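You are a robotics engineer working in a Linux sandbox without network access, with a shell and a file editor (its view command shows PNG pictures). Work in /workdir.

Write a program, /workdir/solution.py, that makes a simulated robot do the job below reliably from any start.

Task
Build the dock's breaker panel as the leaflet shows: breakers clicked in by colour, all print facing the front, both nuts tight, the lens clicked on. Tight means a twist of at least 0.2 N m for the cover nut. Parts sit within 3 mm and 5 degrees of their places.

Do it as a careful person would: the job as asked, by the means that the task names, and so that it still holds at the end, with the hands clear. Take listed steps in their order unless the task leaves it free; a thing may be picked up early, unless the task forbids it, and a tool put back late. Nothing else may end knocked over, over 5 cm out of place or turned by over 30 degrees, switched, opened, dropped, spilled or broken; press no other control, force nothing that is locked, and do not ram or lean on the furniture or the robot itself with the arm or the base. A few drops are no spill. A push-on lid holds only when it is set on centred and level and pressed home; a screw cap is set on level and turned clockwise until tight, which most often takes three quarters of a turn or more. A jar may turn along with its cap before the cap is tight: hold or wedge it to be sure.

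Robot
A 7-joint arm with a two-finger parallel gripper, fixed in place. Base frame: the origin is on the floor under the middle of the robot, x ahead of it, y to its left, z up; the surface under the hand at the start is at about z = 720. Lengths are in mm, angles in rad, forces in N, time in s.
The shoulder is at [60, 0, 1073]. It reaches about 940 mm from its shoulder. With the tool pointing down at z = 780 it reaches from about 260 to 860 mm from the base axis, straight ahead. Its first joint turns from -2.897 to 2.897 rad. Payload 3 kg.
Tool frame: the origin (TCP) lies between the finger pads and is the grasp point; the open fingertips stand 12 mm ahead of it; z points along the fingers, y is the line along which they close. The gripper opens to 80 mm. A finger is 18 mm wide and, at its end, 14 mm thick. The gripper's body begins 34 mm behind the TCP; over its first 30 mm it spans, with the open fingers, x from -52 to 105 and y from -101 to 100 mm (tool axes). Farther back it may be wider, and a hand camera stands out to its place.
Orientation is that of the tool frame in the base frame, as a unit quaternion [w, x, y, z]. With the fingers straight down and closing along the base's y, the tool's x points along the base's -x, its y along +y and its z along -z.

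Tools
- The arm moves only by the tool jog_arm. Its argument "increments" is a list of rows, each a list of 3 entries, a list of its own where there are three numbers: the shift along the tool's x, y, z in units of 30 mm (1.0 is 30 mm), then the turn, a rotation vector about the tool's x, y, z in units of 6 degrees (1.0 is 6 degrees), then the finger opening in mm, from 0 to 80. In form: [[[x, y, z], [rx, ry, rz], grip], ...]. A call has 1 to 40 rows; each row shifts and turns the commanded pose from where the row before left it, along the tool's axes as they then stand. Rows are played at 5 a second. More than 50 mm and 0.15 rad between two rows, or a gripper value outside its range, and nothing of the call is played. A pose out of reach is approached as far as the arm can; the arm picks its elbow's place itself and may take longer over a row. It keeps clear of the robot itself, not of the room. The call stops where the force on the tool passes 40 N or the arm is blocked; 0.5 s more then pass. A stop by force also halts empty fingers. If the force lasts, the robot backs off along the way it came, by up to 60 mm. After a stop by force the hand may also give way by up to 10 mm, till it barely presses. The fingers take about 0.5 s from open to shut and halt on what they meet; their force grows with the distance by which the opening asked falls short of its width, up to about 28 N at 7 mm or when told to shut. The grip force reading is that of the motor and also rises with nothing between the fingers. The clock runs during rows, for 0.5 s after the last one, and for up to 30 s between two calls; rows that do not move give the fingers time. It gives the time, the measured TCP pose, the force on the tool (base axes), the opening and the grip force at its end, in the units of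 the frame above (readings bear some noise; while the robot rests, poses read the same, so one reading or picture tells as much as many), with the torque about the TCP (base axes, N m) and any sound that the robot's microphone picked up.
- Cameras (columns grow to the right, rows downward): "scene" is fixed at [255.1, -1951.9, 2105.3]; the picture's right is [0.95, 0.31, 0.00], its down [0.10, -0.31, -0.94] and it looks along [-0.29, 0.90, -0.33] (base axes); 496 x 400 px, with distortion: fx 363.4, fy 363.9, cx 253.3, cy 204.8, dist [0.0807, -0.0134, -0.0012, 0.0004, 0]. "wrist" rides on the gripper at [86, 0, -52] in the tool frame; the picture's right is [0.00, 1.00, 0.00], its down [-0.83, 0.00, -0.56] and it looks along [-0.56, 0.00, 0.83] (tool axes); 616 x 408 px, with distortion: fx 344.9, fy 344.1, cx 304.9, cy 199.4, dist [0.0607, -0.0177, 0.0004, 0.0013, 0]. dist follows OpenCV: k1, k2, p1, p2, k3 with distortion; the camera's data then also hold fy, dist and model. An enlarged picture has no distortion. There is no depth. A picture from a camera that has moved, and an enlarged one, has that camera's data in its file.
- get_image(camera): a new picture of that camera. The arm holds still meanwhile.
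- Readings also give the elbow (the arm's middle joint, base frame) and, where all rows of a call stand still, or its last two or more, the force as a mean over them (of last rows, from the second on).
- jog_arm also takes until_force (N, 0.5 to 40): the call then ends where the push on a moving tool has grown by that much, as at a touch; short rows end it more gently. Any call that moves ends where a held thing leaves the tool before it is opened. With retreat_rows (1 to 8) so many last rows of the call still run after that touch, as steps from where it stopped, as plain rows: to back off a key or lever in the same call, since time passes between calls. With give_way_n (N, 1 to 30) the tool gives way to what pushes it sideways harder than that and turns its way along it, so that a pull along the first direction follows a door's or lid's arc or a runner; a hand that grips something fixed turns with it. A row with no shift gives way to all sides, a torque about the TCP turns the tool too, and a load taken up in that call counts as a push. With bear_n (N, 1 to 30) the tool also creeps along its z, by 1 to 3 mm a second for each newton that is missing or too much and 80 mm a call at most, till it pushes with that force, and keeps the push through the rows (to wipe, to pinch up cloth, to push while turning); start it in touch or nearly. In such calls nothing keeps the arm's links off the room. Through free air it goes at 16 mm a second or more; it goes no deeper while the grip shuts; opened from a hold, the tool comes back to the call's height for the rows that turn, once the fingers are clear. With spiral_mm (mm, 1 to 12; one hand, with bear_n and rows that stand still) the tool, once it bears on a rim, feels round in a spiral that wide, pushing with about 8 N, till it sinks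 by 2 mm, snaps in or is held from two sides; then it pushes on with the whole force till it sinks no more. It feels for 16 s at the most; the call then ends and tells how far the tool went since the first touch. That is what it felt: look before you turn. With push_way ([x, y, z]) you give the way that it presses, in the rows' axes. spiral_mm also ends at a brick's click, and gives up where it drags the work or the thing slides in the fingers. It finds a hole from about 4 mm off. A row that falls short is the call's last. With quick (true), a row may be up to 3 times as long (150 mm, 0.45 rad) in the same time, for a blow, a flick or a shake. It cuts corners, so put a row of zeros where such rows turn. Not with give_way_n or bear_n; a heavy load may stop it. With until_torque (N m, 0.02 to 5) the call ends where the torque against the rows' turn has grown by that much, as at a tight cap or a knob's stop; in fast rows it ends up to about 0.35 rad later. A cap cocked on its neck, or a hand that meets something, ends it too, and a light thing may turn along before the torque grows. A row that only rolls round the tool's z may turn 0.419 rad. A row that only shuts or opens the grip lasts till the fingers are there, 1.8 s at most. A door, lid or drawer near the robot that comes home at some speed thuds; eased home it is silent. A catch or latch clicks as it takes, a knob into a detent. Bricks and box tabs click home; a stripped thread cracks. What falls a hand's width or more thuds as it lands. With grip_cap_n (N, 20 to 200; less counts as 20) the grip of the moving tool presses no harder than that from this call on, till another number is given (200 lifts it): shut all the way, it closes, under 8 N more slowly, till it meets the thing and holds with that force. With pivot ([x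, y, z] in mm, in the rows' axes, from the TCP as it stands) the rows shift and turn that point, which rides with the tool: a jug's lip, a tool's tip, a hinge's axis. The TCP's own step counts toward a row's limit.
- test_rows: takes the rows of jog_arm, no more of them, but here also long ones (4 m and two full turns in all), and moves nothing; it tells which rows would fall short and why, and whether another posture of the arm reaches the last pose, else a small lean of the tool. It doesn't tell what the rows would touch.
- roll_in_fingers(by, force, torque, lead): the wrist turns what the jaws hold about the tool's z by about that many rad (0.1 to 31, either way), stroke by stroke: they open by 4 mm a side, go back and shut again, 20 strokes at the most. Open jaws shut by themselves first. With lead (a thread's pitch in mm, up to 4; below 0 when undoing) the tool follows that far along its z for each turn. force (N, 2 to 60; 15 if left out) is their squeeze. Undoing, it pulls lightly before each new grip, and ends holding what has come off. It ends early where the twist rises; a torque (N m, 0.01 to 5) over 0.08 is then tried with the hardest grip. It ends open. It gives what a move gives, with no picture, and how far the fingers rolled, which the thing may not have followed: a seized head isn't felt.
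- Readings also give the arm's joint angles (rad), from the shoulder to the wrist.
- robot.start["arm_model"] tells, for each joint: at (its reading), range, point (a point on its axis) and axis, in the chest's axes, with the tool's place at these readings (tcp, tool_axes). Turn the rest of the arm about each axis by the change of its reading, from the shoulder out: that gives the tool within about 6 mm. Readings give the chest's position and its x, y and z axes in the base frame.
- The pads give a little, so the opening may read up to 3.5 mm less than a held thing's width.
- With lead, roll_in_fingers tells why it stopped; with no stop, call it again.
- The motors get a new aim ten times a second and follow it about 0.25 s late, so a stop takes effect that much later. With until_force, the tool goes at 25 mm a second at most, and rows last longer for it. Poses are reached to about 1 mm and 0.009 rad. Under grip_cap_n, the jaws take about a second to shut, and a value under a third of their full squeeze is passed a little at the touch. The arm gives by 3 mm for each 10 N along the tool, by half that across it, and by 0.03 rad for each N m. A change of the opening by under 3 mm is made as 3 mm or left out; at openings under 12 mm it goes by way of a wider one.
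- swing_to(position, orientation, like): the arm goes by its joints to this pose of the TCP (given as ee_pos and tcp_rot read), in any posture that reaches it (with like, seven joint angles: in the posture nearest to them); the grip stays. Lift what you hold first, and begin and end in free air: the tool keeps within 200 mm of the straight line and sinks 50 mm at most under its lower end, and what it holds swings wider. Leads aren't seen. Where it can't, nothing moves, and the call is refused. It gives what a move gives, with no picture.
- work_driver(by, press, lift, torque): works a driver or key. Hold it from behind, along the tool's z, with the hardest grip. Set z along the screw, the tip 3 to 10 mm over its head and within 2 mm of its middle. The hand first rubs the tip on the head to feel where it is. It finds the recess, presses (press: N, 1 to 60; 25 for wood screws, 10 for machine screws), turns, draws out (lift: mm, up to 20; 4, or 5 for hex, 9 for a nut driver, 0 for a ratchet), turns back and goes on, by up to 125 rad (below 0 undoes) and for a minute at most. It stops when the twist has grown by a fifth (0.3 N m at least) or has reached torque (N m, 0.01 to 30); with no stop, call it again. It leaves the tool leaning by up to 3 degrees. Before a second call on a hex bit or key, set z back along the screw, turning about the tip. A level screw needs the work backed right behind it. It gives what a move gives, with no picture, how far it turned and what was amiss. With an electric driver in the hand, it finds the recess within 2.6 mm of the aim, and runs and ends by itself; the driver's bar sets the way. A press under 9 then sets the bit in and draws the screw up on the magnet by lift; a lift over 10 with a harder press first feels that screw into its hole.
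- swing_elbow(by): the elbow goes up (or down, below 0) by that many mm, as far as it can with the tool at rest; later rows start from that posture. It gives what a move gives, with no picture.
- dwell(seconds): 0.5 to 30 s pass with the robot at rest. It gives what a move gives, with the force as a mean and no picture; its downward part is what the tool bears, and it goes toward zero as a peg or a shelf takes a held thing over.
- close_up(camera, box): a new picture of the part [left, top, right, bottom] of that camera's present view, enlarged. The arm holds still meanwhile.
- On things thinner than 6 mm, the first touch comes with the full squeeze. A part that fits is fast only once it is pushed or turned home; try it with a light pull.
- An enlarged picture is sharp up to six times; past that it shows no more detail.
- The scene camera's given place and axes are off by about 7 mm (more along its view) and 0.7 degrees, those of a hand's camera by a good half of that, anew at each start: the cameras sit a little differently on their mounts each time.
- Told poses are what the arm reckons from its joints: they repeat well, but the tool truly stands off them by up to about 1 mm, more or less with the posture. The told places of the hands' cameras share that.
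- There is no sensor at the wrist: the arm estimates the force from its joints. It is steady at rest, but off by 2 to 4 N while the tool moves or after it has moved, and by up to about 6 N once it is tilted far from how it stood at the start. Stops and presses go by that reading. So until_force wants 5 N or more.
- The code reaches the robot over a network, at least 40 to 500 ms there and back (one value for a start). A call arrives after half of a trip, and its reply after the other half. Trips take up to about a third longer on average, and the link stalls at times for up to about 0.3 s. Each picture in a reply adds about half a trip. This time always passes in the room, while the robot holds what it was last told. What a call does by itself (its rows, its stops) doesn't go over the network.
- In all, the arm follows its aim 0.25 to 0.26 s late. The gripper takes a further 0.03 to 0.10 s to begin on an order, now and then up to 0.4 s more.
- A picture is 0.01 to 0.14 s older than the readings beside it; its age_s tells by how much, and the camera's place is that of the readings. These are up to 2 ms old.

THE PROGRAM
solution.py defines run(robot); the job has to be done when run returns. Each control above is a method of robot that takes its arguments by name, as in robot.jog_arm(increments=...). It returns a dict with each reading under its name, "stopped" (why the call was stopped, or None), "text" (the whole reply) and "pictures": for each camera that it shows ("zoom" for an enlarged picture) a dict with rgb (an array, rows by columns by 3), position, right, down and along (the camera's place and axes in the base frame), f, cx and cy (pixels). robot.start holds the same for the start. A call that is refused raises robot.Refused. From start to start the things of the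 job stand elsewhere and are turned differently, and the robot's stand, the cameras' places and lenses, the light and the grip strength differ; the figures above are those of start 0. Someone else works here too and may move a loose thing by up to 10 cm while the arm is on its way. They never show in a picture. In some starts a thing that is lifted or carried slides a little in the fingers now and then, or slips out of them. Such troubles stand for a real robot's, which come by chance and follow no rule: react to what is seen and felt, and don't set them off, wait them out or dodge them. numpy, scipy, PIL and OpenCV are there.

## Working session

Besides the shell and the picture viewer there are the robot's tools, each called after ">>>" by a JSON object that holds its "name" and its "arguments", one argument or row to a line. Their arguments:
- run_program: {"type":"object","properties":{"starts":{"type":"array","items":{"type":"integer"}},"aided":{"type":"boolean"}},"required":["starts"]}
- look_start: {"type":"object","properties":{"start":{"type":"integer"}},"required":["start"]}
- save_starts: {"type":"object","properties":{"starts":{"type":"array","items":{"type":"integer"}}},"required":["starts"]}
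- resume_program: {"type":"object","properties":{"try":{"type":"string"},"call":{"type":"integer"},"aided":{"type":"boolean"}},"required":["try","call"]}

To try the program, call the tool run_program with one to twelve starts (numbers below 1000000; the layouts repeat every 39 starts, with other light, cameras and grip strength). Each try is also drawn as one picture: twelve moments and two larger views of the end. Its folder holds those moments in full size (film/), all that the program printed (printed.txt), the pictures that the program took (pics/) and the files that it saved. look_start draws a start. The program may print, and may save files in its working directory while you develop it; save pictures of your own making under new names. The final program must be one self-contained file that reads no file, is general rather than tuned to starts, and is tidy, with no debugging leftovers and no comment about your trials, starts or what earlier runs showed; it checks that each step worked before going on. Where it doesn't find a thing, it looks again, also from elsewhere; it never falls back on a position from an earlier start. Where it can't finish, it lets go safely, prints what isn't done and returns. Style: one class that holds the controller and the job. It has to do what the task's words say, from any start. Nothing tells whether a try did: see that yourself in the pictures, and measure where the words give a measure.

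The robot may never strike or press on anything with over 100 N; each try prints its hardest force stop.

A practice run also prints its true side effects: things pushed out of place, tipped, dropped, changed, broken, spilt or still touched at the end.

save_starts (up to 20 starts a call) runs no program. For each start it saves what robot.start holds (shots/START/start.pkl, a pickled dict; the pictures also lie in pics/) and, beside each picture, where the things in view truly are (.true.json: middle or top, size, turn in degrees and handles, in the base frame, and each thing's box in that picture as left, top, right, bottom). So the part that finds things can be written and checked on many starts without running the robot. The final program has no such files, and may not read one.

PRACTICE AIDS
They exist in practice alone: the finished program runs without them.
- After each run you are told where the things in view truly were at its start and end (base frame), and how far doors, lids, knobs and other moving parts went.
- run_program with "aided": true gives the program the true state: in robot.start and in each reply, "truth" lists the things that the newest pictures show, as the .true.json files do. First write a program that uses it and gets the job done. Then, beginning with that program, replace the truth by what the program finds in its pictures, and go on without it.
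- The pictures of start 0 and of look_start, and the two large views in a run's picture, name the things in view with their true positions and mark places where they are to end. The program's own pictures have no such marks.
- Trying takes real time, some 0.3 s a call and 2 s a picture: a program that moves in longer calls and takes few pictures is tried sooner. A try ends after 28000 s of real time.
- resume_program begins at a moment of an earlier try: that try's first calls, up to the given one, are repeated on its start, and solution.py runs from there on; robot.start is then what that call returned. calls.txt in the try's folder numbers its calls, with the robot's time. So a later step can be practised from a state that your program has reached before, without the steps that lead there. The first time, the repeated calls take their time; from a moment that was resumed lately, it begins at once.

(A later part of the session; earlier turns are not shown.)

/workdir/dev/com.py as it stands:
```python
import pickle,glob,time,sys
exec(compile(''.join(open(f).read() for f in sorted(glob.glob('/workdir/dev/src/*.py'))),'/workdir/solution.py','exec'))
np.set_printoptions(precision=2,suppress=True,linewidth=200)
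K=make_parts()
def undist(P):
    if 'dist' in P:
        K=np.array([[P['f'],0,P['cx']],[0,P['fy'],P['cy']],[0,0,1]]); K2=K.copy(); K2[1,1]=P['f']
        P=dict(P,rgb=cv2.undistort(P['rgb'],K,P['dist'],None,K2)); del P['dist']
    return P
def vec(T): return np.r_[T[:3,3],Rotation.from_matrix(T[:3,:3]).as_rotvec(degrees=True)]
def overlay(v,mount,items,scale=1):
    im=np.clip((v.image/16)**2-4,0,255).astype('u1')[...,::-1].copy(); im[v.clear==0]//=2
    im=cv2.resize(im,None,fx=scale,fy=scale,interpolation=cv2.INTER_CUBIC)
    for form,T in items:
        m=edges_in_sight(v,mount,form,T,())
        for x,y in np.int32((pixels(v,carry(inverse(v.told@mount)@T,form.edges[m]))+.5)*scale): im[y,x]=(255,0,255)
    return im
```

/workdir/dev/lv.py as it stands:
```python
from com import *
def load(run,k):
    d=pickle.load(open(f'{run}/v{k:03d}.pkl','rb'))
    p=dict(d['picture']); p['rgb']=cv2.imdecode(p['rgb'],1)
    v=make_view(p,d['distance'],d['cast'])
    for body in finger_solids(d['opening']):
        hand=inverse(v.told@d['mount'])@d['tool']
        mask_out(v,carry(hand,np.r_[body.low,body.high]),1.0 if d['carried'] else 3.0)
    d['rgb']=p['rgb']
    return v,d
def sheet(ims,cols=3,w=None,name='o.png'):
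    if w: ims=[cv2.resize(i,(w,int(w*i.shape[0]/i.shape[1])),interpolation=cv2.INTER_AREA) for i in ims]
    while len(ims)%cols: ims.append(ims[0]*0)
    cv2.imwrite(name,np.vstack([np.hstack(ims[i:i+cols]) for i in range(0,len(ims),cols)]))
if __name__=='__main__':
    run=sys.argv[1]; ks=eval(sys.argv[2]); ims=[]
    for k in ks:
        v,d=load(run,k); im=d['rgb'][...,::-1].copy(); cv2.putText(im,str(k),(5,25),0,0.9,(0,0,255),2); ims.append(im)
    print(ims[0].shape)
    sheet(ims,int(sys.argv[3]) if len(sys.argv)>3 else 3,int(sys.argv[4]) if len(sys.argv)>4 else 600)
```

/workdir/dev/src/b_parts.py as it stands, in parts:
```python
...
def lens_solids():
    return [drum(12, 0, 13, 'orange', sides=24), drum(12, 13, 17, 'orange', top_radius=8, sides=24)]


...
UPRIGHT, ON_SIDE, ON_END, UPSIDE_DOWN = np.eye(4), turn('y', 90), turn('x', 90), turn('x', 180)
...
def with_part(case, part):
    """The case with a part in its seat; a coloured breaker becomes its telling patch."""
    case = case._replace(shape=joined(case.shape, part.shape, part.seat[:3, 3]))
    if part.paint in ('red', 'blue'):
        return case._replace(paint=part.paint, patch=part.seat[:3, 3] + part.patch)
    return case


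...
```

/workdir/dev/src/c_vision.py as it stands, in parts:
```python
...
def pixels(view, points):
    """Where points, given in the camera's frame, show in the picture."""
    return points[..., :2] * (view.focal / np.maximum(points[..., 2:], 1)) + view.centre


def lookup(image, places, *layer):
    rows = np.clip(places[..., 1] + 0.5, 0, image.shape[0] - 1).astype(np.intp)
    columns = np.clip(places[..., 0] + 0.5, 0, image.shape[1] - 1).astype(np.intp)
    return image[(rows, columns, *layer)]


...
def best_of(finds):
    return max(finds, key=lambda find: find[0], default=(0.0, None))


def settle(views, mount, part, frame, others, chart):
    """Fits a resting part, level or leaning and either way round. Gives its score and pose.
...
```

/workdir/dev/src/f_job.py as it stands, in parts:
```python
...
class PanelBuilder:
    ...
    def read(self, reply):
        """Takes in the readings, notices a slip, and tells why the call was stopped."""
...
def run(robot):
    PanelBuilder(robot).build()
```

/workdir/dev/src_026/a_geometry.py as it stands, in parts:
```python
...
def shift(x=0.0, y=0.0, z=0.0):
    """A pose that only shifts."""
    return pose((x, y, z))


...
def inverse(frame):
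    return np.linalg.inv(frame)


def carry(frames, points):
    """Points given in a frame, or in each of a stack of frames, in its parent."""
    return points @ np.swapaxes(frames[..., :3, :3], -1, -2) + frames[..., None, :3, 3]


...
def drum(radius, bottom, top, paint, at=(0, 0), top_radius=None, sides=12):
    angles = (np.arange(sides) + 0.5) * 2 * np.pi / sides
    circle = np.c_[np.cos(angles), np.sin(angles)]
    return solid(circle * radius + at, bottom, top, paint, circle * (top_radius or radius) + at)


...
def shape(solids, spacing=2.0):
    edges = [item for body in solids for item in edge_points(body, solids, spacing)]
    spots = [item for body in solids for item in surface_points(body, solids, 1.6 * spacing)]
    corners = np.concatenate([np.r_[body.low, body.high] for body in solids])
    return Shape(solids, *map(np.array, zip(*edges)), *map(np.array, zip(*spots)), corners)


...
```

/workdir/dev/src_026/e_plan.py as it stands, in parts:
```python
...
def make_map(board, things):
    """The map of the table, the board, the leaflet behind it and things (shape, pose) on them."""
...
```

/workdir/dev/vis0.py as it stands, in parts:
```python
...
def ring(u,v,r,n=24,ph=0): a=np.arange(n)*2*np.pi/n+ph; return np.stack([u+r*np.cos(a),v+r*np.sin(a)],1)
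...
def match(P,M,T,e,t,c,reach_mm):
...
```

```bash
cd /workdir/dev; grep -n "install lens" ../runs/028_start162/log.txt; awk '/install lens/{f=1} f' ../runs/028_start162/log.txt | cut -c1-170 | grep -v -E "release|approach|  -> (enter|next)" | head -120; python lv.py ../runs/028_start162 "[73,74,75,76,77,78,79,80,81]" 3 520
```

```text
190:install lens t=481 cpu=240 MB=690
install lens t=481 cpu=240 MB=690
  next_move lens 0 t=481 cpu=240 MB=690
  pick lens Move(w24 o34 seat=seat goal(-94.6 51.9 39.4 y0.0 t0.0)) t=481 cpu=241 MB=690
    v64 locate lens 0.58 (199.4 -47.7 1.0 y137.2 t0.3) moved 0.7 1
  insert (-91.8 -659.9 -690.3 y90.0 t0.0) t=497 cpu=241 MB=690
    DROP lens f=0.71 (-0.6 40.9 93.7 y40.1 t0.2)
    !!! insert it slipped out of the fingers
  search lens t=504 cpu=241 MB=690
    inspect lens (-11.8 42.2 93.8 y40.1 t0.2) 0.405 t=504 cpu=241 MB=690
      v66 locate lens 0.28 (57.8 183.7 11.8 y86.2 t90.1) moved 177.7 91
      v68 locate lens ANYHOW 0.64 (10.9 26.1 39.4 y-40.8 t1.6) moved 61.1 9
      -> inspect True
  next_move lens 1 t=519 cpu=273 MB=690
  pick lens Move(w24 o34 seat=seat goal(-94.6 51.9 39.4 y0.0 t0.0)) t=519 cpu=274 MB=690
    v69 locate lens 0.59 (10.6 26.0 39.5 y38.3 t1.6) moved 0.4 11
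  insert (-91.8 -659.9 -690.3 y90.0 t0.0) t=561 cpu=275 MB=690
    DROP lens f=1.00 (-94.6 51.6 99.0 y0.4 t0.3)
    !!! insert it slipped out of the fingers
  search lens t=566 cpu=275 MB=690
    inspect lens (-94.3 51.6 99.1 y-0.0 t0.3) 0.405 t=566 cpu=275 MB=690
      v71 locate lens 0.11 (-160.9 -77.2 16.1 y52.2 t169.2) moved 167.1 169
      v73 locate lens ANYHOW 0.64 (-96.6 9.0 38.1 y36.7 t1.1) moved 74.5 7
      -> inspect True
  next_move lens 2 t=584 cpu=313 MB=690
  pick lens Move(w24 o34 seat=seat goal(-94.6 51.9 39.4 y0.0 t0.0)) t=584 cpu=314 MB=690
    v74 locate lens 0.65 (-96.9 8.8 38.0 y2.7 t1.1) moved 0.4 4
  insert (-91.8 -659.9 -690.3 y90.0 t0.0) t=627 cpu=315 MB=690
    DROP lens f=0.11 (-97.5 13.6 115.7 y2.6 t1.3)
    !!! insert it slipped out of the fingers
  search lens t=631 cpu=315 MB=690
    inspect lens (-94.6 44.8 115.3 y2.6 t1.3) 0.405 t=631 cpu=315 MB=690
      v76 locate lens 0.12 (-146.9 -71.9 11.8 y-89.3 t98.4) moved 164.5 97
      v78 locate lens ANYHOW 0.69 (-97.7 23.6 38.2 y-19.3 t1.2) moved 80.0 8
      -> inspect True
  next_move lens 3 t=647 cpu=353 MB=690
  pick lens Move(w24 o34 seat=seat goal(-94.6 51.9 39.4 y0.0 t0.0)) t=647 cpu=354 MB=690
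    v79 locate lens 0.61 (-97.9 23.4 38.2 y-8.7 t1.1) moved 0.2 11
  insert (-91.8 -659.9 -690.3 y90.0 t0.0) t=689 cpu=355 MB=690
      v80 held 0.49 [-6.44  0.54  0.6  -0.   11.14 -0.  ]
      v80 case 0.59 (-0.1 0.2 0.4 y0.0 t0.1) True
    enter (-91.8 -659.9 -690.3 y90.0 t0.0) t=695 cpu=356 MB=690
      v81 held 0.50 [-0.27  0.44  0.52 -0.   -0.   -0.  ]
      v81 case 0.62 (-0.6 0.1 0.4 y-0.0 t0.1) True
      ! stopped in row 5: touch  (-98.2 44.8 63.0 y-119.9 t168.9) op 22.4  
        over [ 0.38  0.43  7.71  0.01 -0.32 -0.09]
      v82 held 0.41 [-1.02  1.01 -0.06  0.   -0.   -0.  ]
      v82 case 0.57 (-0.4 0.7 0.4 y-0.2 t0.1) True
        over [ 3.48  2.27  6.78  0.23  0.01 -0.2 ]
        over [ 2.48  0.33  6.86  0.07 -0.09  0.03]
      v83 held 0.42 [-0.11 -0.08  0.25  0.01 -0.   -0.  ]
      v83 case 0.59 (-0.3 0.6 0.4 y-0.2 t0.1) True
    enter (-91.8 -659.9 -690.3 y90.0 t0.0) t=727 cpu=358 MB=690
      v84 held 0.40 [-0.22 -0.09  0.11  0.01 -0.   -0.  ]
      v84 case 0.57 (-0.4 0.7 0.3 y-0.2 t0.1) True
      ! stopped in row 6: touch  (-98.2 43.6 61.2 y-120.2 t168.9) op 22.4  
        over [ 0.02 -0.55  6.17  0.09  0.    0.02]
      v85 held 0.47 [  0.41  -0.16   0.87   0.   -11.92   0.  ]
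      v85 case 0.61 (-0.4 0.3 0.4 y-0.1 t0.1) True
        over [ 4.16  2.67  7.45 10.93 -5.87  0.63]
        over [ 2.35 -0.56  6.47 -0.24 -0.04 -0.74]
      v86 held 0.42 [-0.25  0.37  0.54  0.   -0.01 -0.  ]
      v86 case 0.61 (-0.3 -0.1 0.3 y0.2 t0.1) True
    enter (-91.8 -659.9 -690.3 y90.0 t0.0) t=760 cpu=361 MB=690
      v87 held 0.42 [-1.73 -0.55  0.66  0.01  0.    0.  ]
      v87 case 0.63 (-0.3 -0.1 0.2 y0.2 t0.1) True
      ! stopped in row 6: touch  (-99.7 43.1 62.5 y-120.0 t179.1) op 22.4  
        over [-0.61  0.91  5.35  0.02  0.02  0.25]
      v88 held 0.46 [-0.11 -0.48 -0.5   0.01  0.    0.  ]
      v88 case 0.58 (-0.4 1.2 0.4 y-0.0 t0.1) True
        over [ 2.91 -1.21  4.15 -0.13 -0.07  1.03]
        over [ 0.93 -1.39  4.16  0.04  0.11 -0.75]
      v89 held 0.49 [ 0.5  -0.74 -0.52  0.    0.    0.  ]
      v89 case 0.55 (-0.5 1.0 0.6 y-0.1 t0.1) True
    enter (-91.8 -659.9 -690.3 y90.0 t0.0) t=792 cpu=362 MB=690
      v90 held 0.52 [ 0.34  0.07 -0.12  0.    0.   -0.  ]
      v90 case 0.57 (-0.4 0.9 0.5 y-0.1 t0.1) True
      ! stopped in row 7: touch  (-100.1 45.2 61.1 y-120.2 t179.0) op 22.4  
        over [-0.56  0.08  4.78  0.26  0.06 -0.01]
      v91 held 0.52 [ 0.17 -0.02 -0.09 -0.    0.    0.  ]
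      v91 case 0.58 (-0.4 1.0 0.4 y-0.1 t0.1) True
        over [ 1.97 -0.09  4.63  0.4   0.15  0.89]
        over [ 1.66 -0.9   4.95 -0.25 -0.04 -0.78]
    !!! insert it does not find its way in
  set_down (-97.9 23.4 38.2 y21.3 t1.1) t=822 cpu=363 MB=690
    v92 held 0.54 [ 0.08 -0.19 -0.13  0.    0.    0.  ]
  search lens t=832 cpu=363 MB=690
    inspect lens (-97.9 23.4 38.2 y21.3 t1.1) 0.405 t=832 cpu=363 MB=690
      v94 locate lens 0.14 (-98.6 23.3 38.2 y39.8 t1.1) moved 0.7 12
      v96 locate lens ANYHOW 0.63 (-98.0 14.1 38.1 y-53.9 t2.0) moved 9.4 15
      -> inspect True
  next_move lens 4 t=848 cpu=401 MB=690
  pick lens Move(w24 o34 seat=seat goal(-95.3 53.2 39.3 y-0.1 t0.1)) t=848 cpu=402 MB=690
    v97 locate lens 0.61 (-98.8 13.7 38.2 y28.7 t2.0) moved 0.8 7
  insert (-91.8 -659.9 -690.3 y90.0 t0.0) t=890 cpu=402 MB=690
      v98 held 0.43 [-0.05 -0.06 -0.77 -0.01  0.   -0.  ]
      v98 case 0.46 (0.2 1.1 0.3 y-0.1 t0.1) True
    enter (-91.8 -659.9 -690.3 y90.0 t0.0) t=896 cpu=403 MB=690
      v99 held 0.48 [-6.55  0.89  0.73 -0.   11.66 -0.  ]
      v99 case 0.38 (0.5 1.5 0.3 y-0.2 t0.1) True
      ! stopped in row 5: touch  (-102.2 52.9 65.1 y-179.8 t173.6) op 23.2  
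        over [-0.84  0.22  8.63  0.33  0.08 -0.  ]
      v100 held 0.38 [ 0.4  -0.21 -0.18  0.   -0.01  0.  ]
      v100 case 0.46 (-0.0 1.1 0.2 y-0.3 t0.1) True
        over [ 0.07  2.27  5.8   0.3  -0.08  0.72]
        over [ 0.36  1.08  5.78 -0.19  0.   -0.53]
      v101 held 0.50 [ -2.93  -0.06   0.88  -0.   -12.21   0.  ]
      v101 case 0.46 (-0.2 0.9 0.2 y-0.5 t0.1) True
    enter (-91.8 -659.9 -690.3 y90.0 t0.0) t=929 cpu=406 MB=690
      v102 held 0.53 [-0.42 -0.06  0.61  0.   -0.    0.  ]
      v102 case 0.47 (-0.4 0.7 0.3 y-0.4 t0.1) True
      ! stopped in row 5: touch  (-103.7 52.8 63.3 y179.4 t174.5) op 23.2  
        over [-1.13  0.68  2.96  0.06 -0.04 -0.15]
      v103 held 0.51 [-1.16  0.12  0.14  0.    0.   -0.  ]
      v103 case 0.51 (0.5 1.4 0.3 y-0.2 t0.1) True
    enter (-91.8 -659.9 -690.3 y90.0 t0.0) t=950 cpu=407 MB=690
      v104 held 0.49 [-0.16 -0.2   0.1   0.    0.    0.  ]
      v104 case 0.51 (0.4 1.1 0.3 y-0.2 t0.1) True
      ! stopped in row 9: touch  (-104.6 53.0 59.1 y179.8 t174.6) op 23.2  
        over [-0.07  0.96  0.67  0.07 -0.36 -0.1 ]
      v105 held 0.50 [-0.16 -0.17 -0.25  0.    0.    0.  ]
(411, 616, 3)
```

View /workdir/dev/o.png

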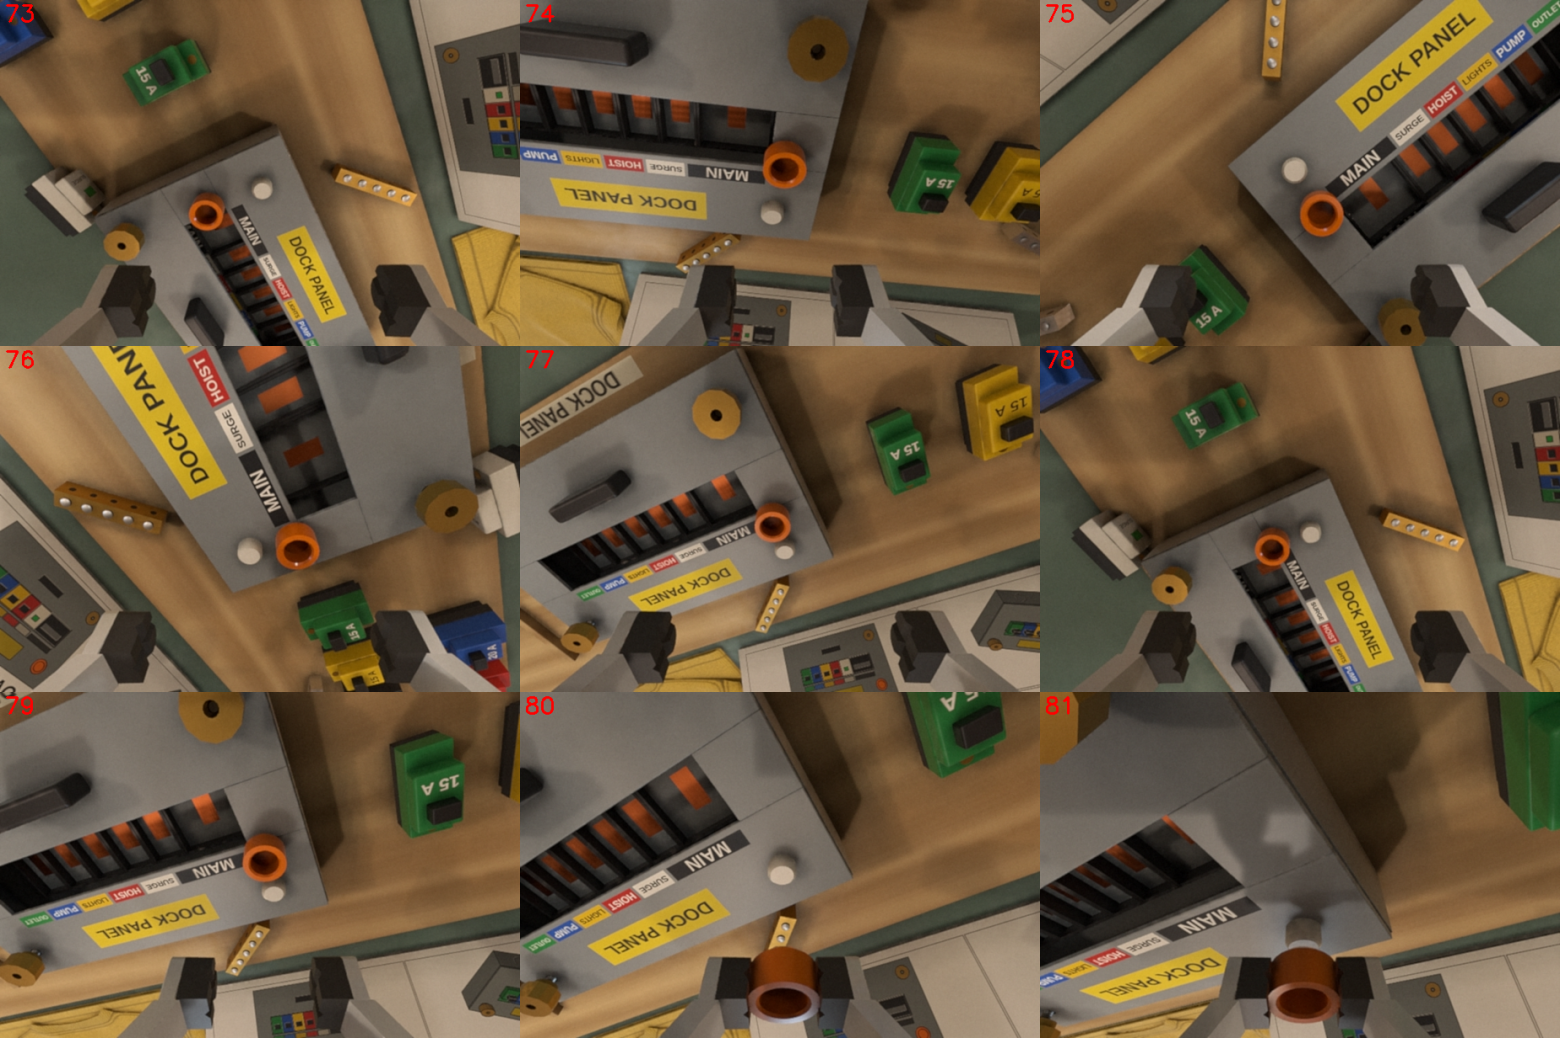

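```bash
cd /workdir/dev; cat > l1.py <<'E'
from lv import *
def crop(run,k,name='lens',T=None,size=46):
    v,d=load(run,k)
    if T is None:
        d2=pickle.load(open(f'{run}/v{k+1:03d}.pkl','rb'))
        T=d['tool']@d['held'] if d['carried']==name else d['places'][name]
    else: T=d['board']@shift(*T)
    c=carry(inverse(v.told@d['mount'])@T,np.array([[0,0,8.]]))
    p=pixels(v,c)[0]; r=size/2*v.focal/c[0,2]
    M=np.array([[150/r,0,150-p[0]*150/r],[0,150/r,150-p[1]*150/r]])
    im=cv2.warpAffine(d['rgb'][...,::-1].copy(),M,(300,300),flags=cv2.INTER_CUBIC); cv2.putText(im,run[-3:]+' '+str(k),(5,20),0,0.6,(0,0,255),2)
    return im
if __name__=='__main__':
    R='../runs/028_start162'
    ims=[crop(R,64),crop(R,69),crop(R,68,T=(10.9,26.1,39.4)),crop(R,67,T=(10.9,26.1,39.4)),crop(R,66,T=(10.9,26.1,39.4)),crop(R,74),crop(R,75,T=(-97.7,23.6,38.2)),crop(R,76,T=(-97.7,23.6,38.2)),crop(R,77,T=(-97.7,23.6,38.2)),crop(R,79),crop(R,80),crop(R,81),crop(R,85),crop(R,90),crop(R,104)]
    sheet(ims,5)
E
python l1.py; awk '/install lens/{f=1} f' ../runs/028_start164/log.txt | cut -c1-150 | grep -E "locate|held|!!!|DROP|pick" | head -50
```

```text
  pick lens Move(w24 o34 seat=seat goal(-94.5 51.1 39.2 y0.1 t0.0)) t=362 cpu=250 MB=515
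    v51 locate lens 0.54 (197.7 -15.5 6.7 y47.1 t3.3) moved 7.3 14
    !!! pick the fingers missed it
      v53 locate lens 0.49 (192.8 -9.1 0.2 y89.6 t5.5) moved 10.4 13
  pick lens Move(w24 o34 seat=seat goal(-94.5 51.1 39.2 y90.1 t0.0)) t=415 cpu=253 MB=515
    v54 locate lens 0.64 (193.2 -9.2 -0.2 y167.6 t0.2) moved 0.6 13
    DROP lens f=0.75 (-20.8 48.8 93.9 y86.9 t0.5)
    !!! insert it slipped out of the fingers
      v56 locate lens 0.17 (-186.8 93.5 15.1 y-67.1 t93.2) moved 141.9 93
      v58 locate lens ANYHOW 0.63 (-34.3 48.7 39.5 y-57.1 t2.3) moved 68.2 7
  pick lens Move(w24 o34 seat=seat goal(-94.5 51.1 39.2 y0.1 t0.0)) t=453 cpu=287 MB=518
    v59 locate lens 0.55 (-34.5 48.6 39.4 y64.1 t2.2) moved 0.3 2
    DROP lens f=0.01 (-33.2 47.9 119.6 y97.0 t2.4)
    !!! insert it slipped out of the fingers
      v61 locate lens 0.14 (-211.8 100.3 12.3 y14.1 t90.0) moved 164.9 90
      v63 locate lens ANYHOW 0.63 (-57.9 51.6 39.6 y-61.5 t2.8) moved 88.9 9
  pick lens Move(w24 o34 seat=seat goal(-94.5 51.1 39.2 y-179.9 t0.0)) t=515 cpu=324 MB=520
    v64 locate lens 0.58 (-58.4 51.4 39.5 y45.8 t2.8) moved 0.6 13
    DROP lens f=0.76 (-86.3 51.2 103.2 y155.1 t1.5)
    !!! insert it slipped out of the fingers
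      v66 locate lens 0.60 (-140.5 50.6 -0.7 y147.5 t0.2) moved 105.0 8
  pick lens Move(w24 o34 seat=seat goal(-94.5 51.1 39.2 y0.1 t0.0)) t=569 cpu=327 MB=520
    v67 locate lens 0.73 (-142.8 50.2 14.9 y92.9 t79.0) moved 15.7 79
    !!! pick things have been moved
  pick lens Move(w12 o30 seat=fish goal(239.6 -166.7 2.7 y22.0 t79.0)) t=578 cpu=330 MB=520
    v68 locate lens 0.72 (-143.5 49.9 14.9 y113.1 t78.9) moved 0.6 1
    v69 held 0.45 [-10.07   0.58  12.73  -0.01 -12.74   0.  ]
      v71 locate lens 0.50 (242.0 -176.9 -9.1 y53.7 t0.2) moved 15.8 79
  pick lens Move(w24 o34 seat=seat goal(-94.5 51.1 39.2 y0.1 t0.0)) t=611 cpu=334 MB=520
    v72 locate lens 0.52 (242.1 -177.1 -9.2 y49.8 t0.2) moved 0.2 4
      v73 held 0.48 [-6.39  0.56  1.04 -0.   10.95 -0.  ]
      v74 held 0.49 [-0.69  0.25  0.21 -0.01 -0.   -0.  ]
      v75 held 0.49 [ -7.13  -0.01   4.54  -0.01 -11.51   0.  ]
      v76 held 0.50 [ 3.24  0.05 -2.56 -0.   -0.   -0.  ]
      v77 held 0.53 [ 0.5   0.   -0.44  0.    0.   -0.  ]
      v78 held 0.51 [-0.01  0.01  0.    0.    0.   -0.  ]
      v79 held 0.51 [-0.21  0.05  0.3  -0.    0.   -0.  ]
      v80 held 0.50 [ 0.12 -0.25  0.01  0.    0.    0.  ]
      v81 held 0.51 [-0.12  0.04 -0.15  0.    0.   -0.  ]
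    !!! insert it does not find its way in
    v82 held 0.51 [ 0.23 -0.06 -0.4   0.    0.   -0.  ]
      v84 locate lens 0.51 (249.1 -182.8 -9.6 y38.9 t0.2) moved 9.1 11
  pick lens Move(w24 o34 seat=seat goal(-94.9 54.6 39.4 y-0.2 t0.1)) t=755 cpu=343 MB=520
    v85 locate lens 0.58 (247.7 -183.9 -9.1 y40.4 t0.1) moved 1.8 1
      v86 held 0.48 [-0.67  0.47 -0.6  -0.    0.   -0.  ]
      v87 held 0.46 [ 0.05 -0.14 -0.67  0.01  0.    0.  ]
      v88 held 0.46 [-0.8  -0.18 -0.77  0.    0.    0.  ]
      v89 held 0.47 [ 0.45  0.01 -0.28 -0.    0.    0.  ]
      v90 held 0.50 [-0.01  0.36  0.05 -0.    0.    0.  ]
      v91 held 0.45 [-0.36 -0.29 -0.04 -0.    0.    0.  ]
```

View /workdir/dev/o.png

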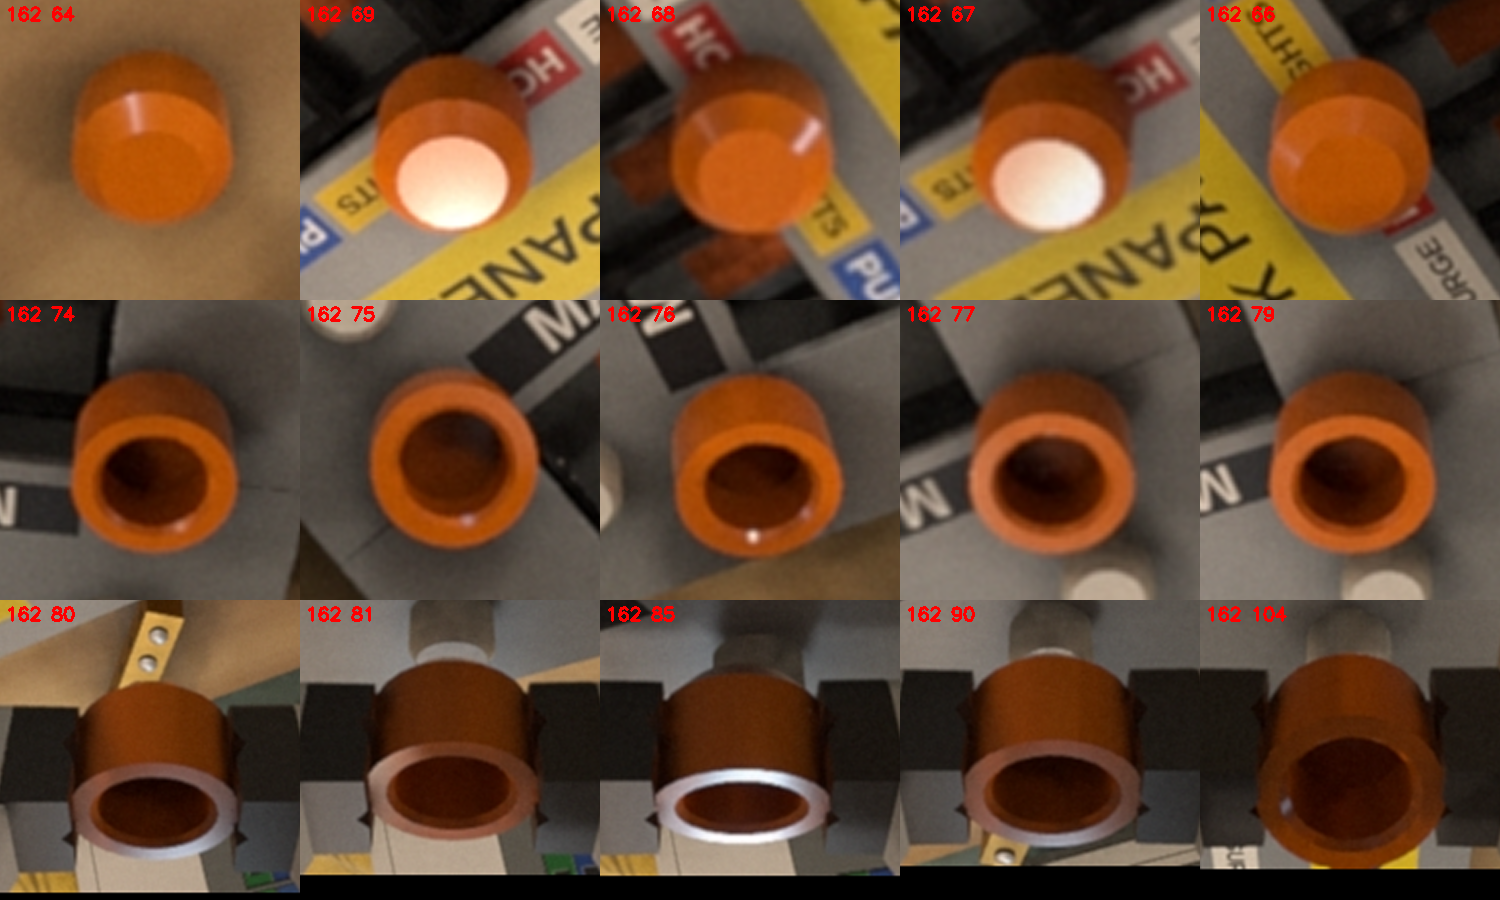

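```bash
cd /workdir/dev; cat > l2.py <<'E'
from l1 import *
import re,os
items=[]
for f in sorted(glob.glob('../runs/0[12]*/log.txt')):
    run=os.path.dirname(f); dropped=set(); L=open(f).read().split('\n')
    for i,l in enumerate(L):
        m=re.match(r'install (.*) t=',l)
        if m: cur=m[1]
        if 'slipped out' in l: dropped.add(cur)
        m=re.match(r'\s*pick (lens|front nut|back nut) ',l)
        if m and m[1] in dropped:
            for j in range(i+1,i+4):
                mm=re.match(r'\s*v(\d+) locate (lens|front nut|back nut) ([\d.]+) \((\S+) (\S+) (\S+) y\S+ t(\S+)\)',L[j])
                if mm: items.append((run,int(mm[1]),mm[2],float(mm[3]),float(mm[7]))); break
print(len(items)); ims=[]; ok=[]
for run,k,n,s,t in items:
    try: im=crop(run,k,n)
    except Exception as e: continue
    cv2.putText(im,'#%d %.2f t%.0f'%(len(ok),s,t),(5,285),0,0.9,(255,255,0),2); ims.append(im); ok.append((run,k,n,s,t))
pickle.dump(ok,open('l2.pkl','wb')); sheet(ims,10,155)
E
python l2.py
```

```text
86
```

View /workdir/dev/o.png

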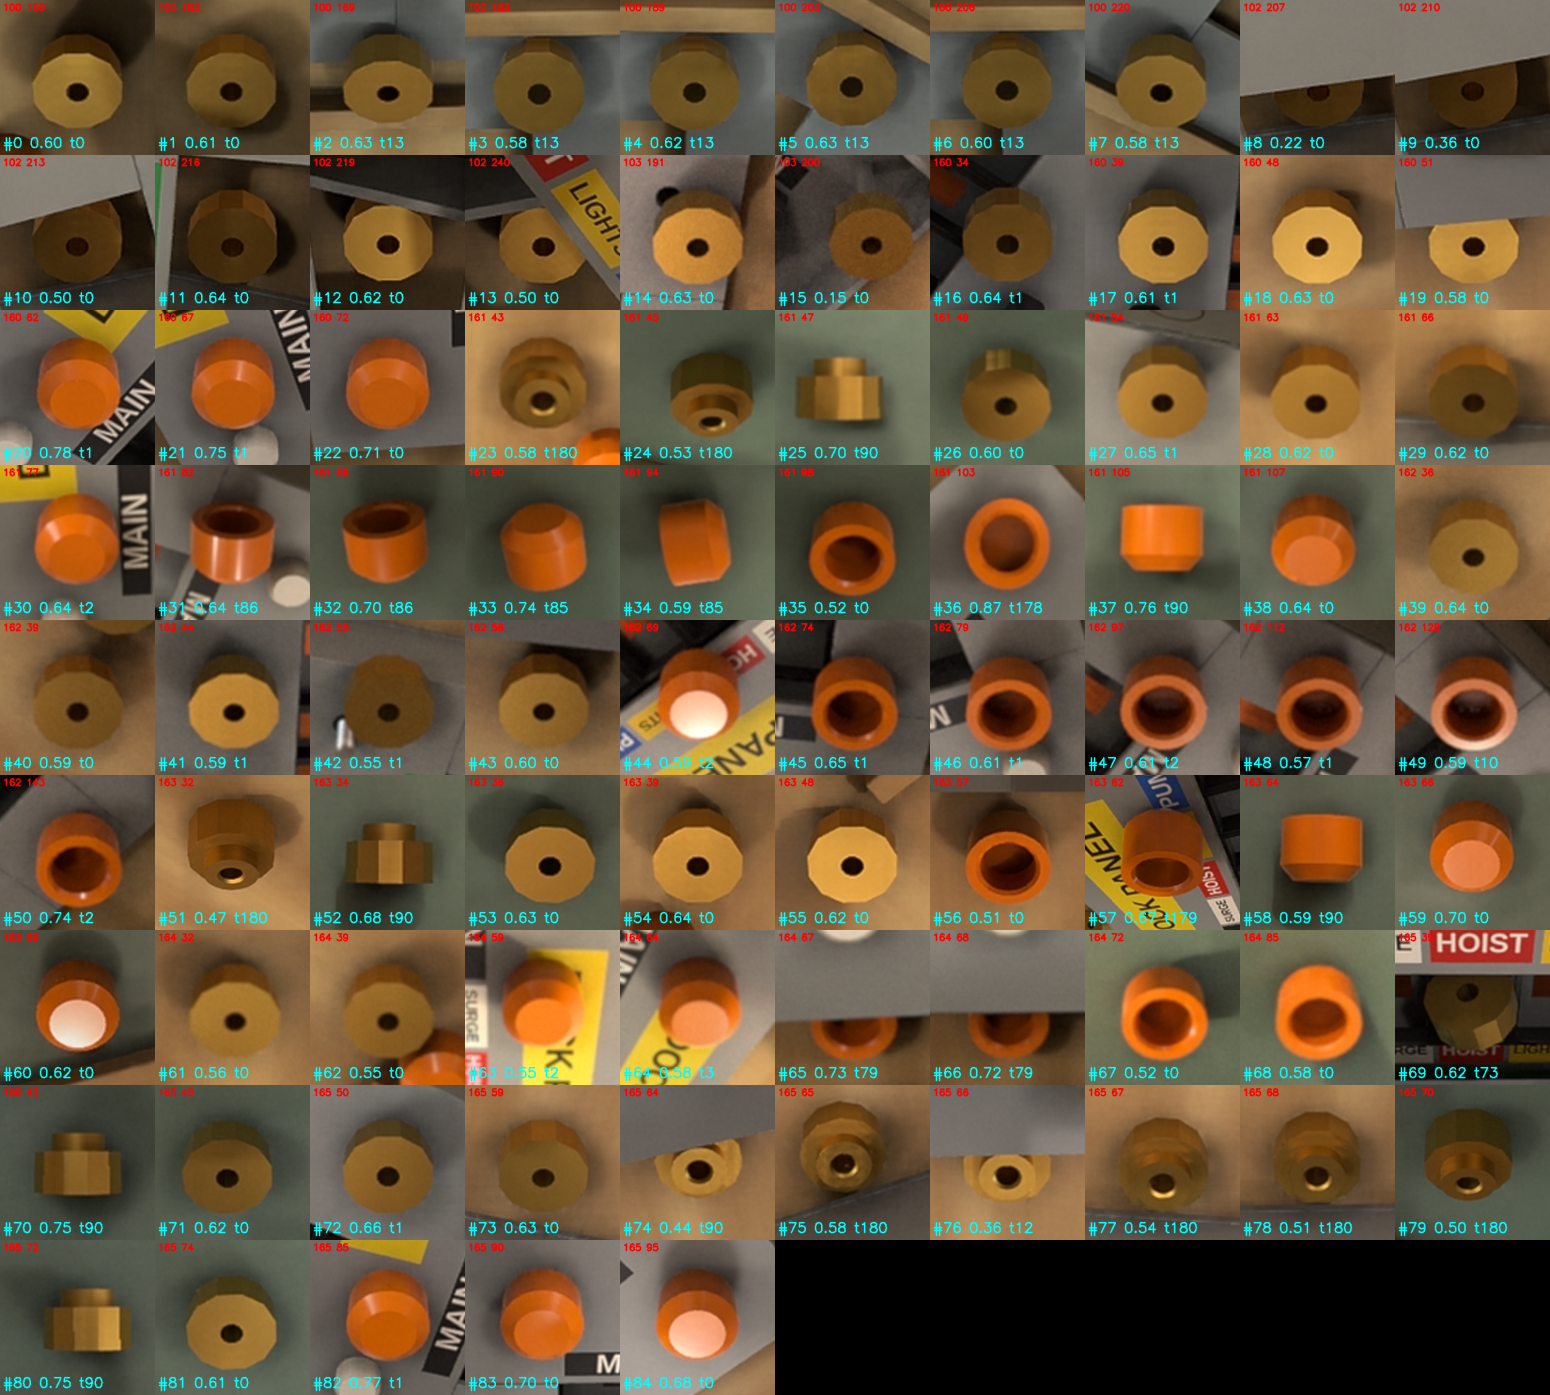

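```bash
cd /workdir/dev; cp -r src src_028; cat > l3.py <<'E'
from l1 import *
import com
ok=pickle.load(open('l2.pkl','rb'))
down={35,36,45,46,47,48,49,50,56,57,65,66,67,68}
P=K['lens']; P2=P._replace(shape=shape(lens_solids()+[drum(8.2,-0.1,0,'orange',sides=24)]))
OV=shift(z=17)@UPSIDE_DOWN
for i,(run,k,n,s,t) in enumerate(ok):
    if n!='lens': continue
    v,d=load(run,k); T=d['places']['lens']; case=K['case']
    for nm in ('cover',): case=with_part(case,K[nm])
    oth=[(case.shape,d['places']['case'])]; ch=make_map(d['board'],oth)
    r=[settle([v],d['mount'],P2,F,oth,ch) for F in (T,T@OV)]
    r.sort(key=lambda x:-x[1][2,2])
    F=best_of(r)[1]; loc=inverse(v.told@d['mount'])@F; z=17 if F[2,2]>0 else 0
    a=np.linspace(0,6.28,24); ring=lambda R:np.median(lookup(v.colours,pixels(v,carry(loc,np.c_[R*np.cos(a),R*np.sin(a),0*a+z]))),0)-d['cast']
    print(i,'DOWN' if i in down else 'side' if 60<t<120 else 'up',['%.2f t%.0f'%(s,np.degrees(np.arccos(F[2,2]))) for s,F in r],ring(4),ring(10))
E
python l3.py
```

```text
15 up ['0.19 t8', '0.33 t171'] [ 0.36 -0.79  4.81] [ 0.34 -0.69  4.81]
20 up ['0.78 t1', '0.44 t173'] [ 0.7  -1.71  5.32] [ 0.66 -0.85  5.14]
21 up ['0.75 t1', '0.65 t180'] [ 0.7  -1.61  5.28] [ 0.61 -0.67  5.21]
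22 up ['0.71 t0', '0.65 t179'] [ 0.69 -1.45  5.26] [ 0.62 -0.75  5.18]
30 up ['0.65 t2', '0.52 t178'] [ 0.67 -1.56  5.33] [ 0.52 -0.5   5.21]
31 side ['0.56 t86', '0.38 t94'] [ 0.54 -0.48  5.35] [ 0.43 -0.3   5.08]
32 side ['0.63 t86', '0.44 t94'] [ 0.61 -0.72  5.26] [ 0.41 -0.47  4.8 ]
33 side ['0.73 t85', '0.44 t94'] [ 0.63 -1.28  4.78] [ 0.2  -0.26  4.29]
34 side ['0.59 t85', '0.43 t95'] [ 0.43 -0.45  5.04] [ 0.11 -0.18  4.66]
35 DOWN ['0.51 t0', '0.66 t180'] [ 0.78 -1.23  4.48] [ 0.69 -1.7   5.22]
36 DOWN ['0.84 t5', '0.75 t178'] [ 0.63 -0.58  4.73] [ 0.66 -1.24  5.35]
37 side ['0.52 t90', '0.76 t90'] [ 0.55 -0.8   5.27] [ 0.45 -0.51  5.  ]
38 up ['0.64 t0', '0.48 t180'] [ 0.59 -0.67  5.43] [ 0.58 -0.85  5.24]
44 up ['0.59 t2', '0.29 t178'] [ 0.09 -0.1   5.58] [ 0.62 -0.87  5.26]
45 DOWN ['0.65 t1', '0.63 t179'] [ 0.84 -0.88  4.22] [ 0.67 -1.58  5.22]
46 DOWN ['0.61 t1', '0.60 t179'] [ 0.85 -0.7   4.12] [ 0.64 -0.9   5.32]
47 DOWN ['0.61 t2', '0.53 t178'] [ 0.93 -0.27  4.02] [ 0.55 -0.52  5.32]
48 DOWN ['0.57 t1', '0.51 t179'] [ 0.97 -0.33  3.94] [ 0.59 -0.62  5.26]
49 DOWN ['0.57 t10', '0.45 t178'] [ 0.91 -0.48  4.13] [ 0.39 -0.27  5.42]
50 DOWN ['0.74 t2', '0.62 t179'] [ 0.83 -1.16  4.48] [ 0.68 -1.84  5.26]
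56 DOWN ['0.50 t0', '0.62 t180'] [ 0.97 -0.56  4.15] [ 0.67 -1.42  5.34]
57 DOWN ['0.53 t1', '0.60 t179'] [ 0.82 -1.16  4.45] [ 0.69 -1.5   5.06]
58 side ['0.59 t90', '0.37 t90'] [ 0.44 -0.56  4.64] [ 0.31 -0.35  4.52]
59 up ['0.70 t0', '0.63 t177'] [ 0.5  -0.46  5.48] [ 0.65 -1.03  5.23]
60 up ['0.64 t0', '0.31 t180'] [ 0.13 -0.09  5.5 ] [ 0.63 -1.18  5.12]
63 up ['0.55 t2', '0.50 t167'] [ 0.56 -1.12  5.58] [ 0.38 -0.92  5.35]
64 up ['0.58 t3', '0.47 t165'] [ 0.44 -0.46  5.55] [ 0.46 -1.1   5.33]
65 DOWN ['0.00 t0', '0.66 t171'] [ 0.39 -0.17  4.61] [ 0.58 -0.66  4.92]
66 DOWN ['0.72 t79', '0.00 t101'] [-0.   -0.    4.82] [-0.   -0.    4.82]
67 DOWN ['0.52 t0', '0.65 t180'] [ 0.89 -1.28  4.7 ] [ 0.63 -1.53  5.56]
68 DOWN ['0.50 t0', '0.53 t180'] [ 0.83 -1.42  4.83] [ 0.6  -1.15  5.57]
82 up ['0.77 t1', '0.44 t179'] [ 0.68 -2.17  5.31] [ 0.6  -0.82  5.22]
83 up ['0.70 t0', '0.64 t180'] [ 0.65 -1.07  5.4 ] [ 0.61 -0.95  5.18]
84 up ['0.68 t0', '0.49 t176'] [ 0.31 -0.19  5.58] [ 0.62 -0.81  5.26]
```

```bash
cd /workdir/dev; awk '/install lens/{f=1} f' ../runs/028_start161/log.txt | cut -c1-140 | grep -E "locate|held|!!!|DROP|pick|set_down|! " | sed -n 6,48p; echo; grep -n -E "v6[0-9] |pick back" ../runs/028_start165/log.txt | cut -c1-140 | head -24; echo; grep -E "force on the tool (passed|rose|was)|[0-9] N" ../runs/028_start16[24]/log.txt | cut -c1-220 | head
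```

```text
      v76 locate lens ANYHOW 0.63 (-61.5 45.0 39.7 y-33.8 t1.7) moved 65.9 8
  pick lens Move(w24 o34 seat=seat goal(-95.2 51.5 39.3 y0.3 t0.0)) t=717 cpu=384 MB=665
    v77 locate lens 0.64 (-61.3 45.1 39.7 y25.5 t1.6) moved 0.3 1
    DROP lens f=0.05 (-61.6 44.9 119.0 y24.3 t1.9)
    !!! insert it slipped out of the fingers
      v79 locate lens 0.19 (-141.1 33.3 18.2 y-43.1 t155.5) moved 110.8 156
      v81 locate lens ANYHOW 0.71 (-114.5 24.4 50.0 y114.6 t86.0) moved 76.4 88
  pick lens Move(w12 o30 seat=fish goal(-403.7 -182.6 3.2 y1.3 t86.0)) t=783 cpu=419 MB=665
    v82 locate lens 0.64 (-113.9 24.5 50.0 y-45.1 t86.2) moved 0.6 0
  set_down (-403.7 -182.6 3.2 y1.3 t86.0) t=824 cpu=419 MB=665
    v83 held 0.65 [ 1.99 -0.15 -1.78 -0.    0.01 -0.  ]
    ! stopped in row 8: touch  (-401.6 -177.0 12.5 y-112.9 t175.8) op 23.1  
      v85 locate lens 0.66 (-403.8 -181.0 2.8 y0.9 t86.1) moved 1.7 0
  pick lens Move(w12 o30 seat=fish goal(-397.2 -208.0 3.2 y45.9 t86.1)) t=848 cpu=422 MB=665
    v86 locate lens 0.70 (-403.4 -181.3 2.8 y-0.9 t86.4) moved 0.5 0
  set_down (-397.2 -208.0 3.2 y45.9 t86.1) t=864 cpu=423 MB=665
    v87 held 0.65 [-1.14 -0.26  4.46 -0.   -0.96  0.  ]
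      v89 locate lens 0.65 (-398.4 -212.9 2.3 y32.6 t84.9) moved 5.2 12
  pick lens Move(w12 o30 seat=fish goal(-405.0 -206.8 3.2 y-12.5 t84.9)) t=885 cpu=426 MB=665
    v90 locate lens 0.74 (-397.9 -213.2 2.3 y34.0 t85.0) moved 0.6 2
  set_down (-405.0 -206.8 3.2 y-12.5 t84.9) t=900 cpu=426 MB=665
    v91 held 0.54 [ 0.39  0.86  0.13 -0.   -0.    0.  ]
      v93 locate lens 0.68 (-407.3 -205.7 2.8 y-18.8 t85.1) moved 2.6 6
  pick lens Move(w12 o24 seat=fish goal(-407.1 -179.6 3.2 y-33.8 t85.1)) t=920 cpu=429 MB=665
    v94 locate lens 0.59 (-407.7 -205.9 2.7 y-19.6 t85.2) moved 0.4 0
  set_down (-407.1 -179.6 3.2 y-33.8 t85.1) t=936 cpu=429 MB=665
    v95 held 0.45 [-7.77 -0.53  9.1   0.   -0.46  0.  ]
      v97 locate lens 0.60 (-386.5 -156.0 -9.3 y127.9 t0.2) moved 33.7 86
  pick lens Move(w24 o34 seat=seat goal(-95.2 51.5 39.3 y0.3 t0.0)) t=956 cpu=432 MB=665
    v98 locate lens 0.52 (-386.5 -156.1 -9.5 y1.0 t0.1) moved 0.2 7
    DROP lens f=1.00 (-96.3 51.6 99.0 y0.6 t0.2)
    !!! insert it slipped out of the fingers
      v100 locate lens 0.18 (-130.0 73.7 11.6 y-90.3 t90.1) moved 96.6 90
      v102 locate lens ANYHOW 0.64 (-96.9 51.5 65.2 y-41.7 t178.3) moved 33.9 178
  pick lens Move(w24 o34 seat=rest goal(328.5 -175.0 2.9 y90.0 t90.0)) t=994 cpu=473 MB=665
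    v103 locate lens 0.87 (-97.1 51.5 65.0 y-132.6 t178.3) moved 0.2 1
  set_down (328.5 -175.0 2.9 y90.0 t90.0) t=1036 cpu=474 MB=665
    v104 held 0.63 [-0.96 -0.19  0.27  0.   -0.   -0.  ]
    ! stopped in row 8: touch  (328.8 -175.1 14.1 y0.1 t145.1) op 22.8  
  pick lens Move(w24 o34 seat=rest goal(320.0 -175.0 -9.0 y90.0 t0.0)) t=1056 cpu=476 MB=665
    v105 locate lens 0.76 (330.2 -175.1 3.0 y88.0 t89.9) moved 1.7 2
  set_down (320.0 -175.0 -9.0 y90.0 t0.0) t=1071 cpu=476 MB=665
    v106 held 0.60 [-0.44 -0.19  0.31  0.02 -0.   -0.  ]

159:  pick back nut Move(w25 o36 seat=seat goal(102.6 59.0 38.5 y1.4 t0.0)) t=474 cpu=277 MB=660
170:  pick back nut Move(w25 o36 seat=seat goal(102.6 59.0 38.5 y-88.6 t0.0)) t=501 cpu=280 MB=660
177:      v61 locate back nut 0.45 (146.4 42.5 -2.4 y59.6 t0.2) moved 98.1 11
178:      v63 locate back nut ANYHOW 0.43 (148.7 39.8 17.5 y-64.2 t154.8) moved 83.8 154
182:  pick back nut Move(w12 o32 seat=fish goal(319.6 -171.6 11.0 y177.8 t154.8)) t=538 cpu=321 MB=660
183:    v64 locate back nut 0.44 (150.9 36.3 12.7 y-124.6 t90.0) moved 6.3 67
187:  pick back nut Move(w12 o32 seat=fish goal(312.7 -178.5 3.7 y-64.6 t90.0)) t=574 cpu=324 MB=660
188:    v65 locate back nut 0.58 (146.3 43.1 15.9 y0.5 t180.0) moved 8.8 90
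192:  pick back nut Move(w25 o36 seat=rest goal(400.0 -175.0 7.1 y-150.0 t180.0)) t=585 cpu=331 MB=660
193:    v66 locate back nut 0.36 (144.3 43.4 -3.9 y154.5 t11.9) moved 19.9 168
197:  pick back nut Move(w25 o36 seat=seat goal(102.6 59.0 38.5 y91.4 t0.0)) t=601 cpu=333 MB=660
198:    v67 locate back nut 0.54 (146.3 42.9 16.3 y120.5 t179.9) moved 20.4 168
202:  pick back nut Move(w25 o36 seat=rest goal(320.0 -175.0 7.1 y60.0 t180.0)) t=612 cpu=339 MB=660
203:    v68 locate back nut 0.51 (146.1 43.1 16.3 y31.3 t179.9) moved 0.2 1
205:    v69 held 0.46 [-1.35  0.03  1.05  0.    0.01  0.  ]
209:  pick back nut Move(w25 o36 seat=rest goal(312.0 -175.0 3.6 y90.0 t90.0)) t=641 cpu=344 MB=660
217:  pick back nut Move(w25 o36 seat=rest goal(320.0 -175.0 -9.0 y-150.0 t0.0)) t=671 cpu=347 MB=660
225:  pick back nut Move(w25 o36 seat=seat goal(102.6 59.0 38.5 y1.4 t0.0)) t=703 cpu=350 MB=660

../runs/028_start162/log.txt:  v10 locate case 0.00 None 
../runs/028_start162/log.txt:      ! stopped in row 5: the force on the tool passed its limit at 52 N (the readings are from after the stop)  (-109.2 57.2 51.8 y179.5 t178.3) op 23.2  
../runs/028_start164/log.txt:  v10 locate case 0.00 None 
../runs/028_start164/log.txt:    ! stopped in row 1: the force on the tool passed its limit at 46 N (the readings are from after the stop)  (199.3 -16.4 29.0 y-102.5 t176.8) op 0.0  
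```

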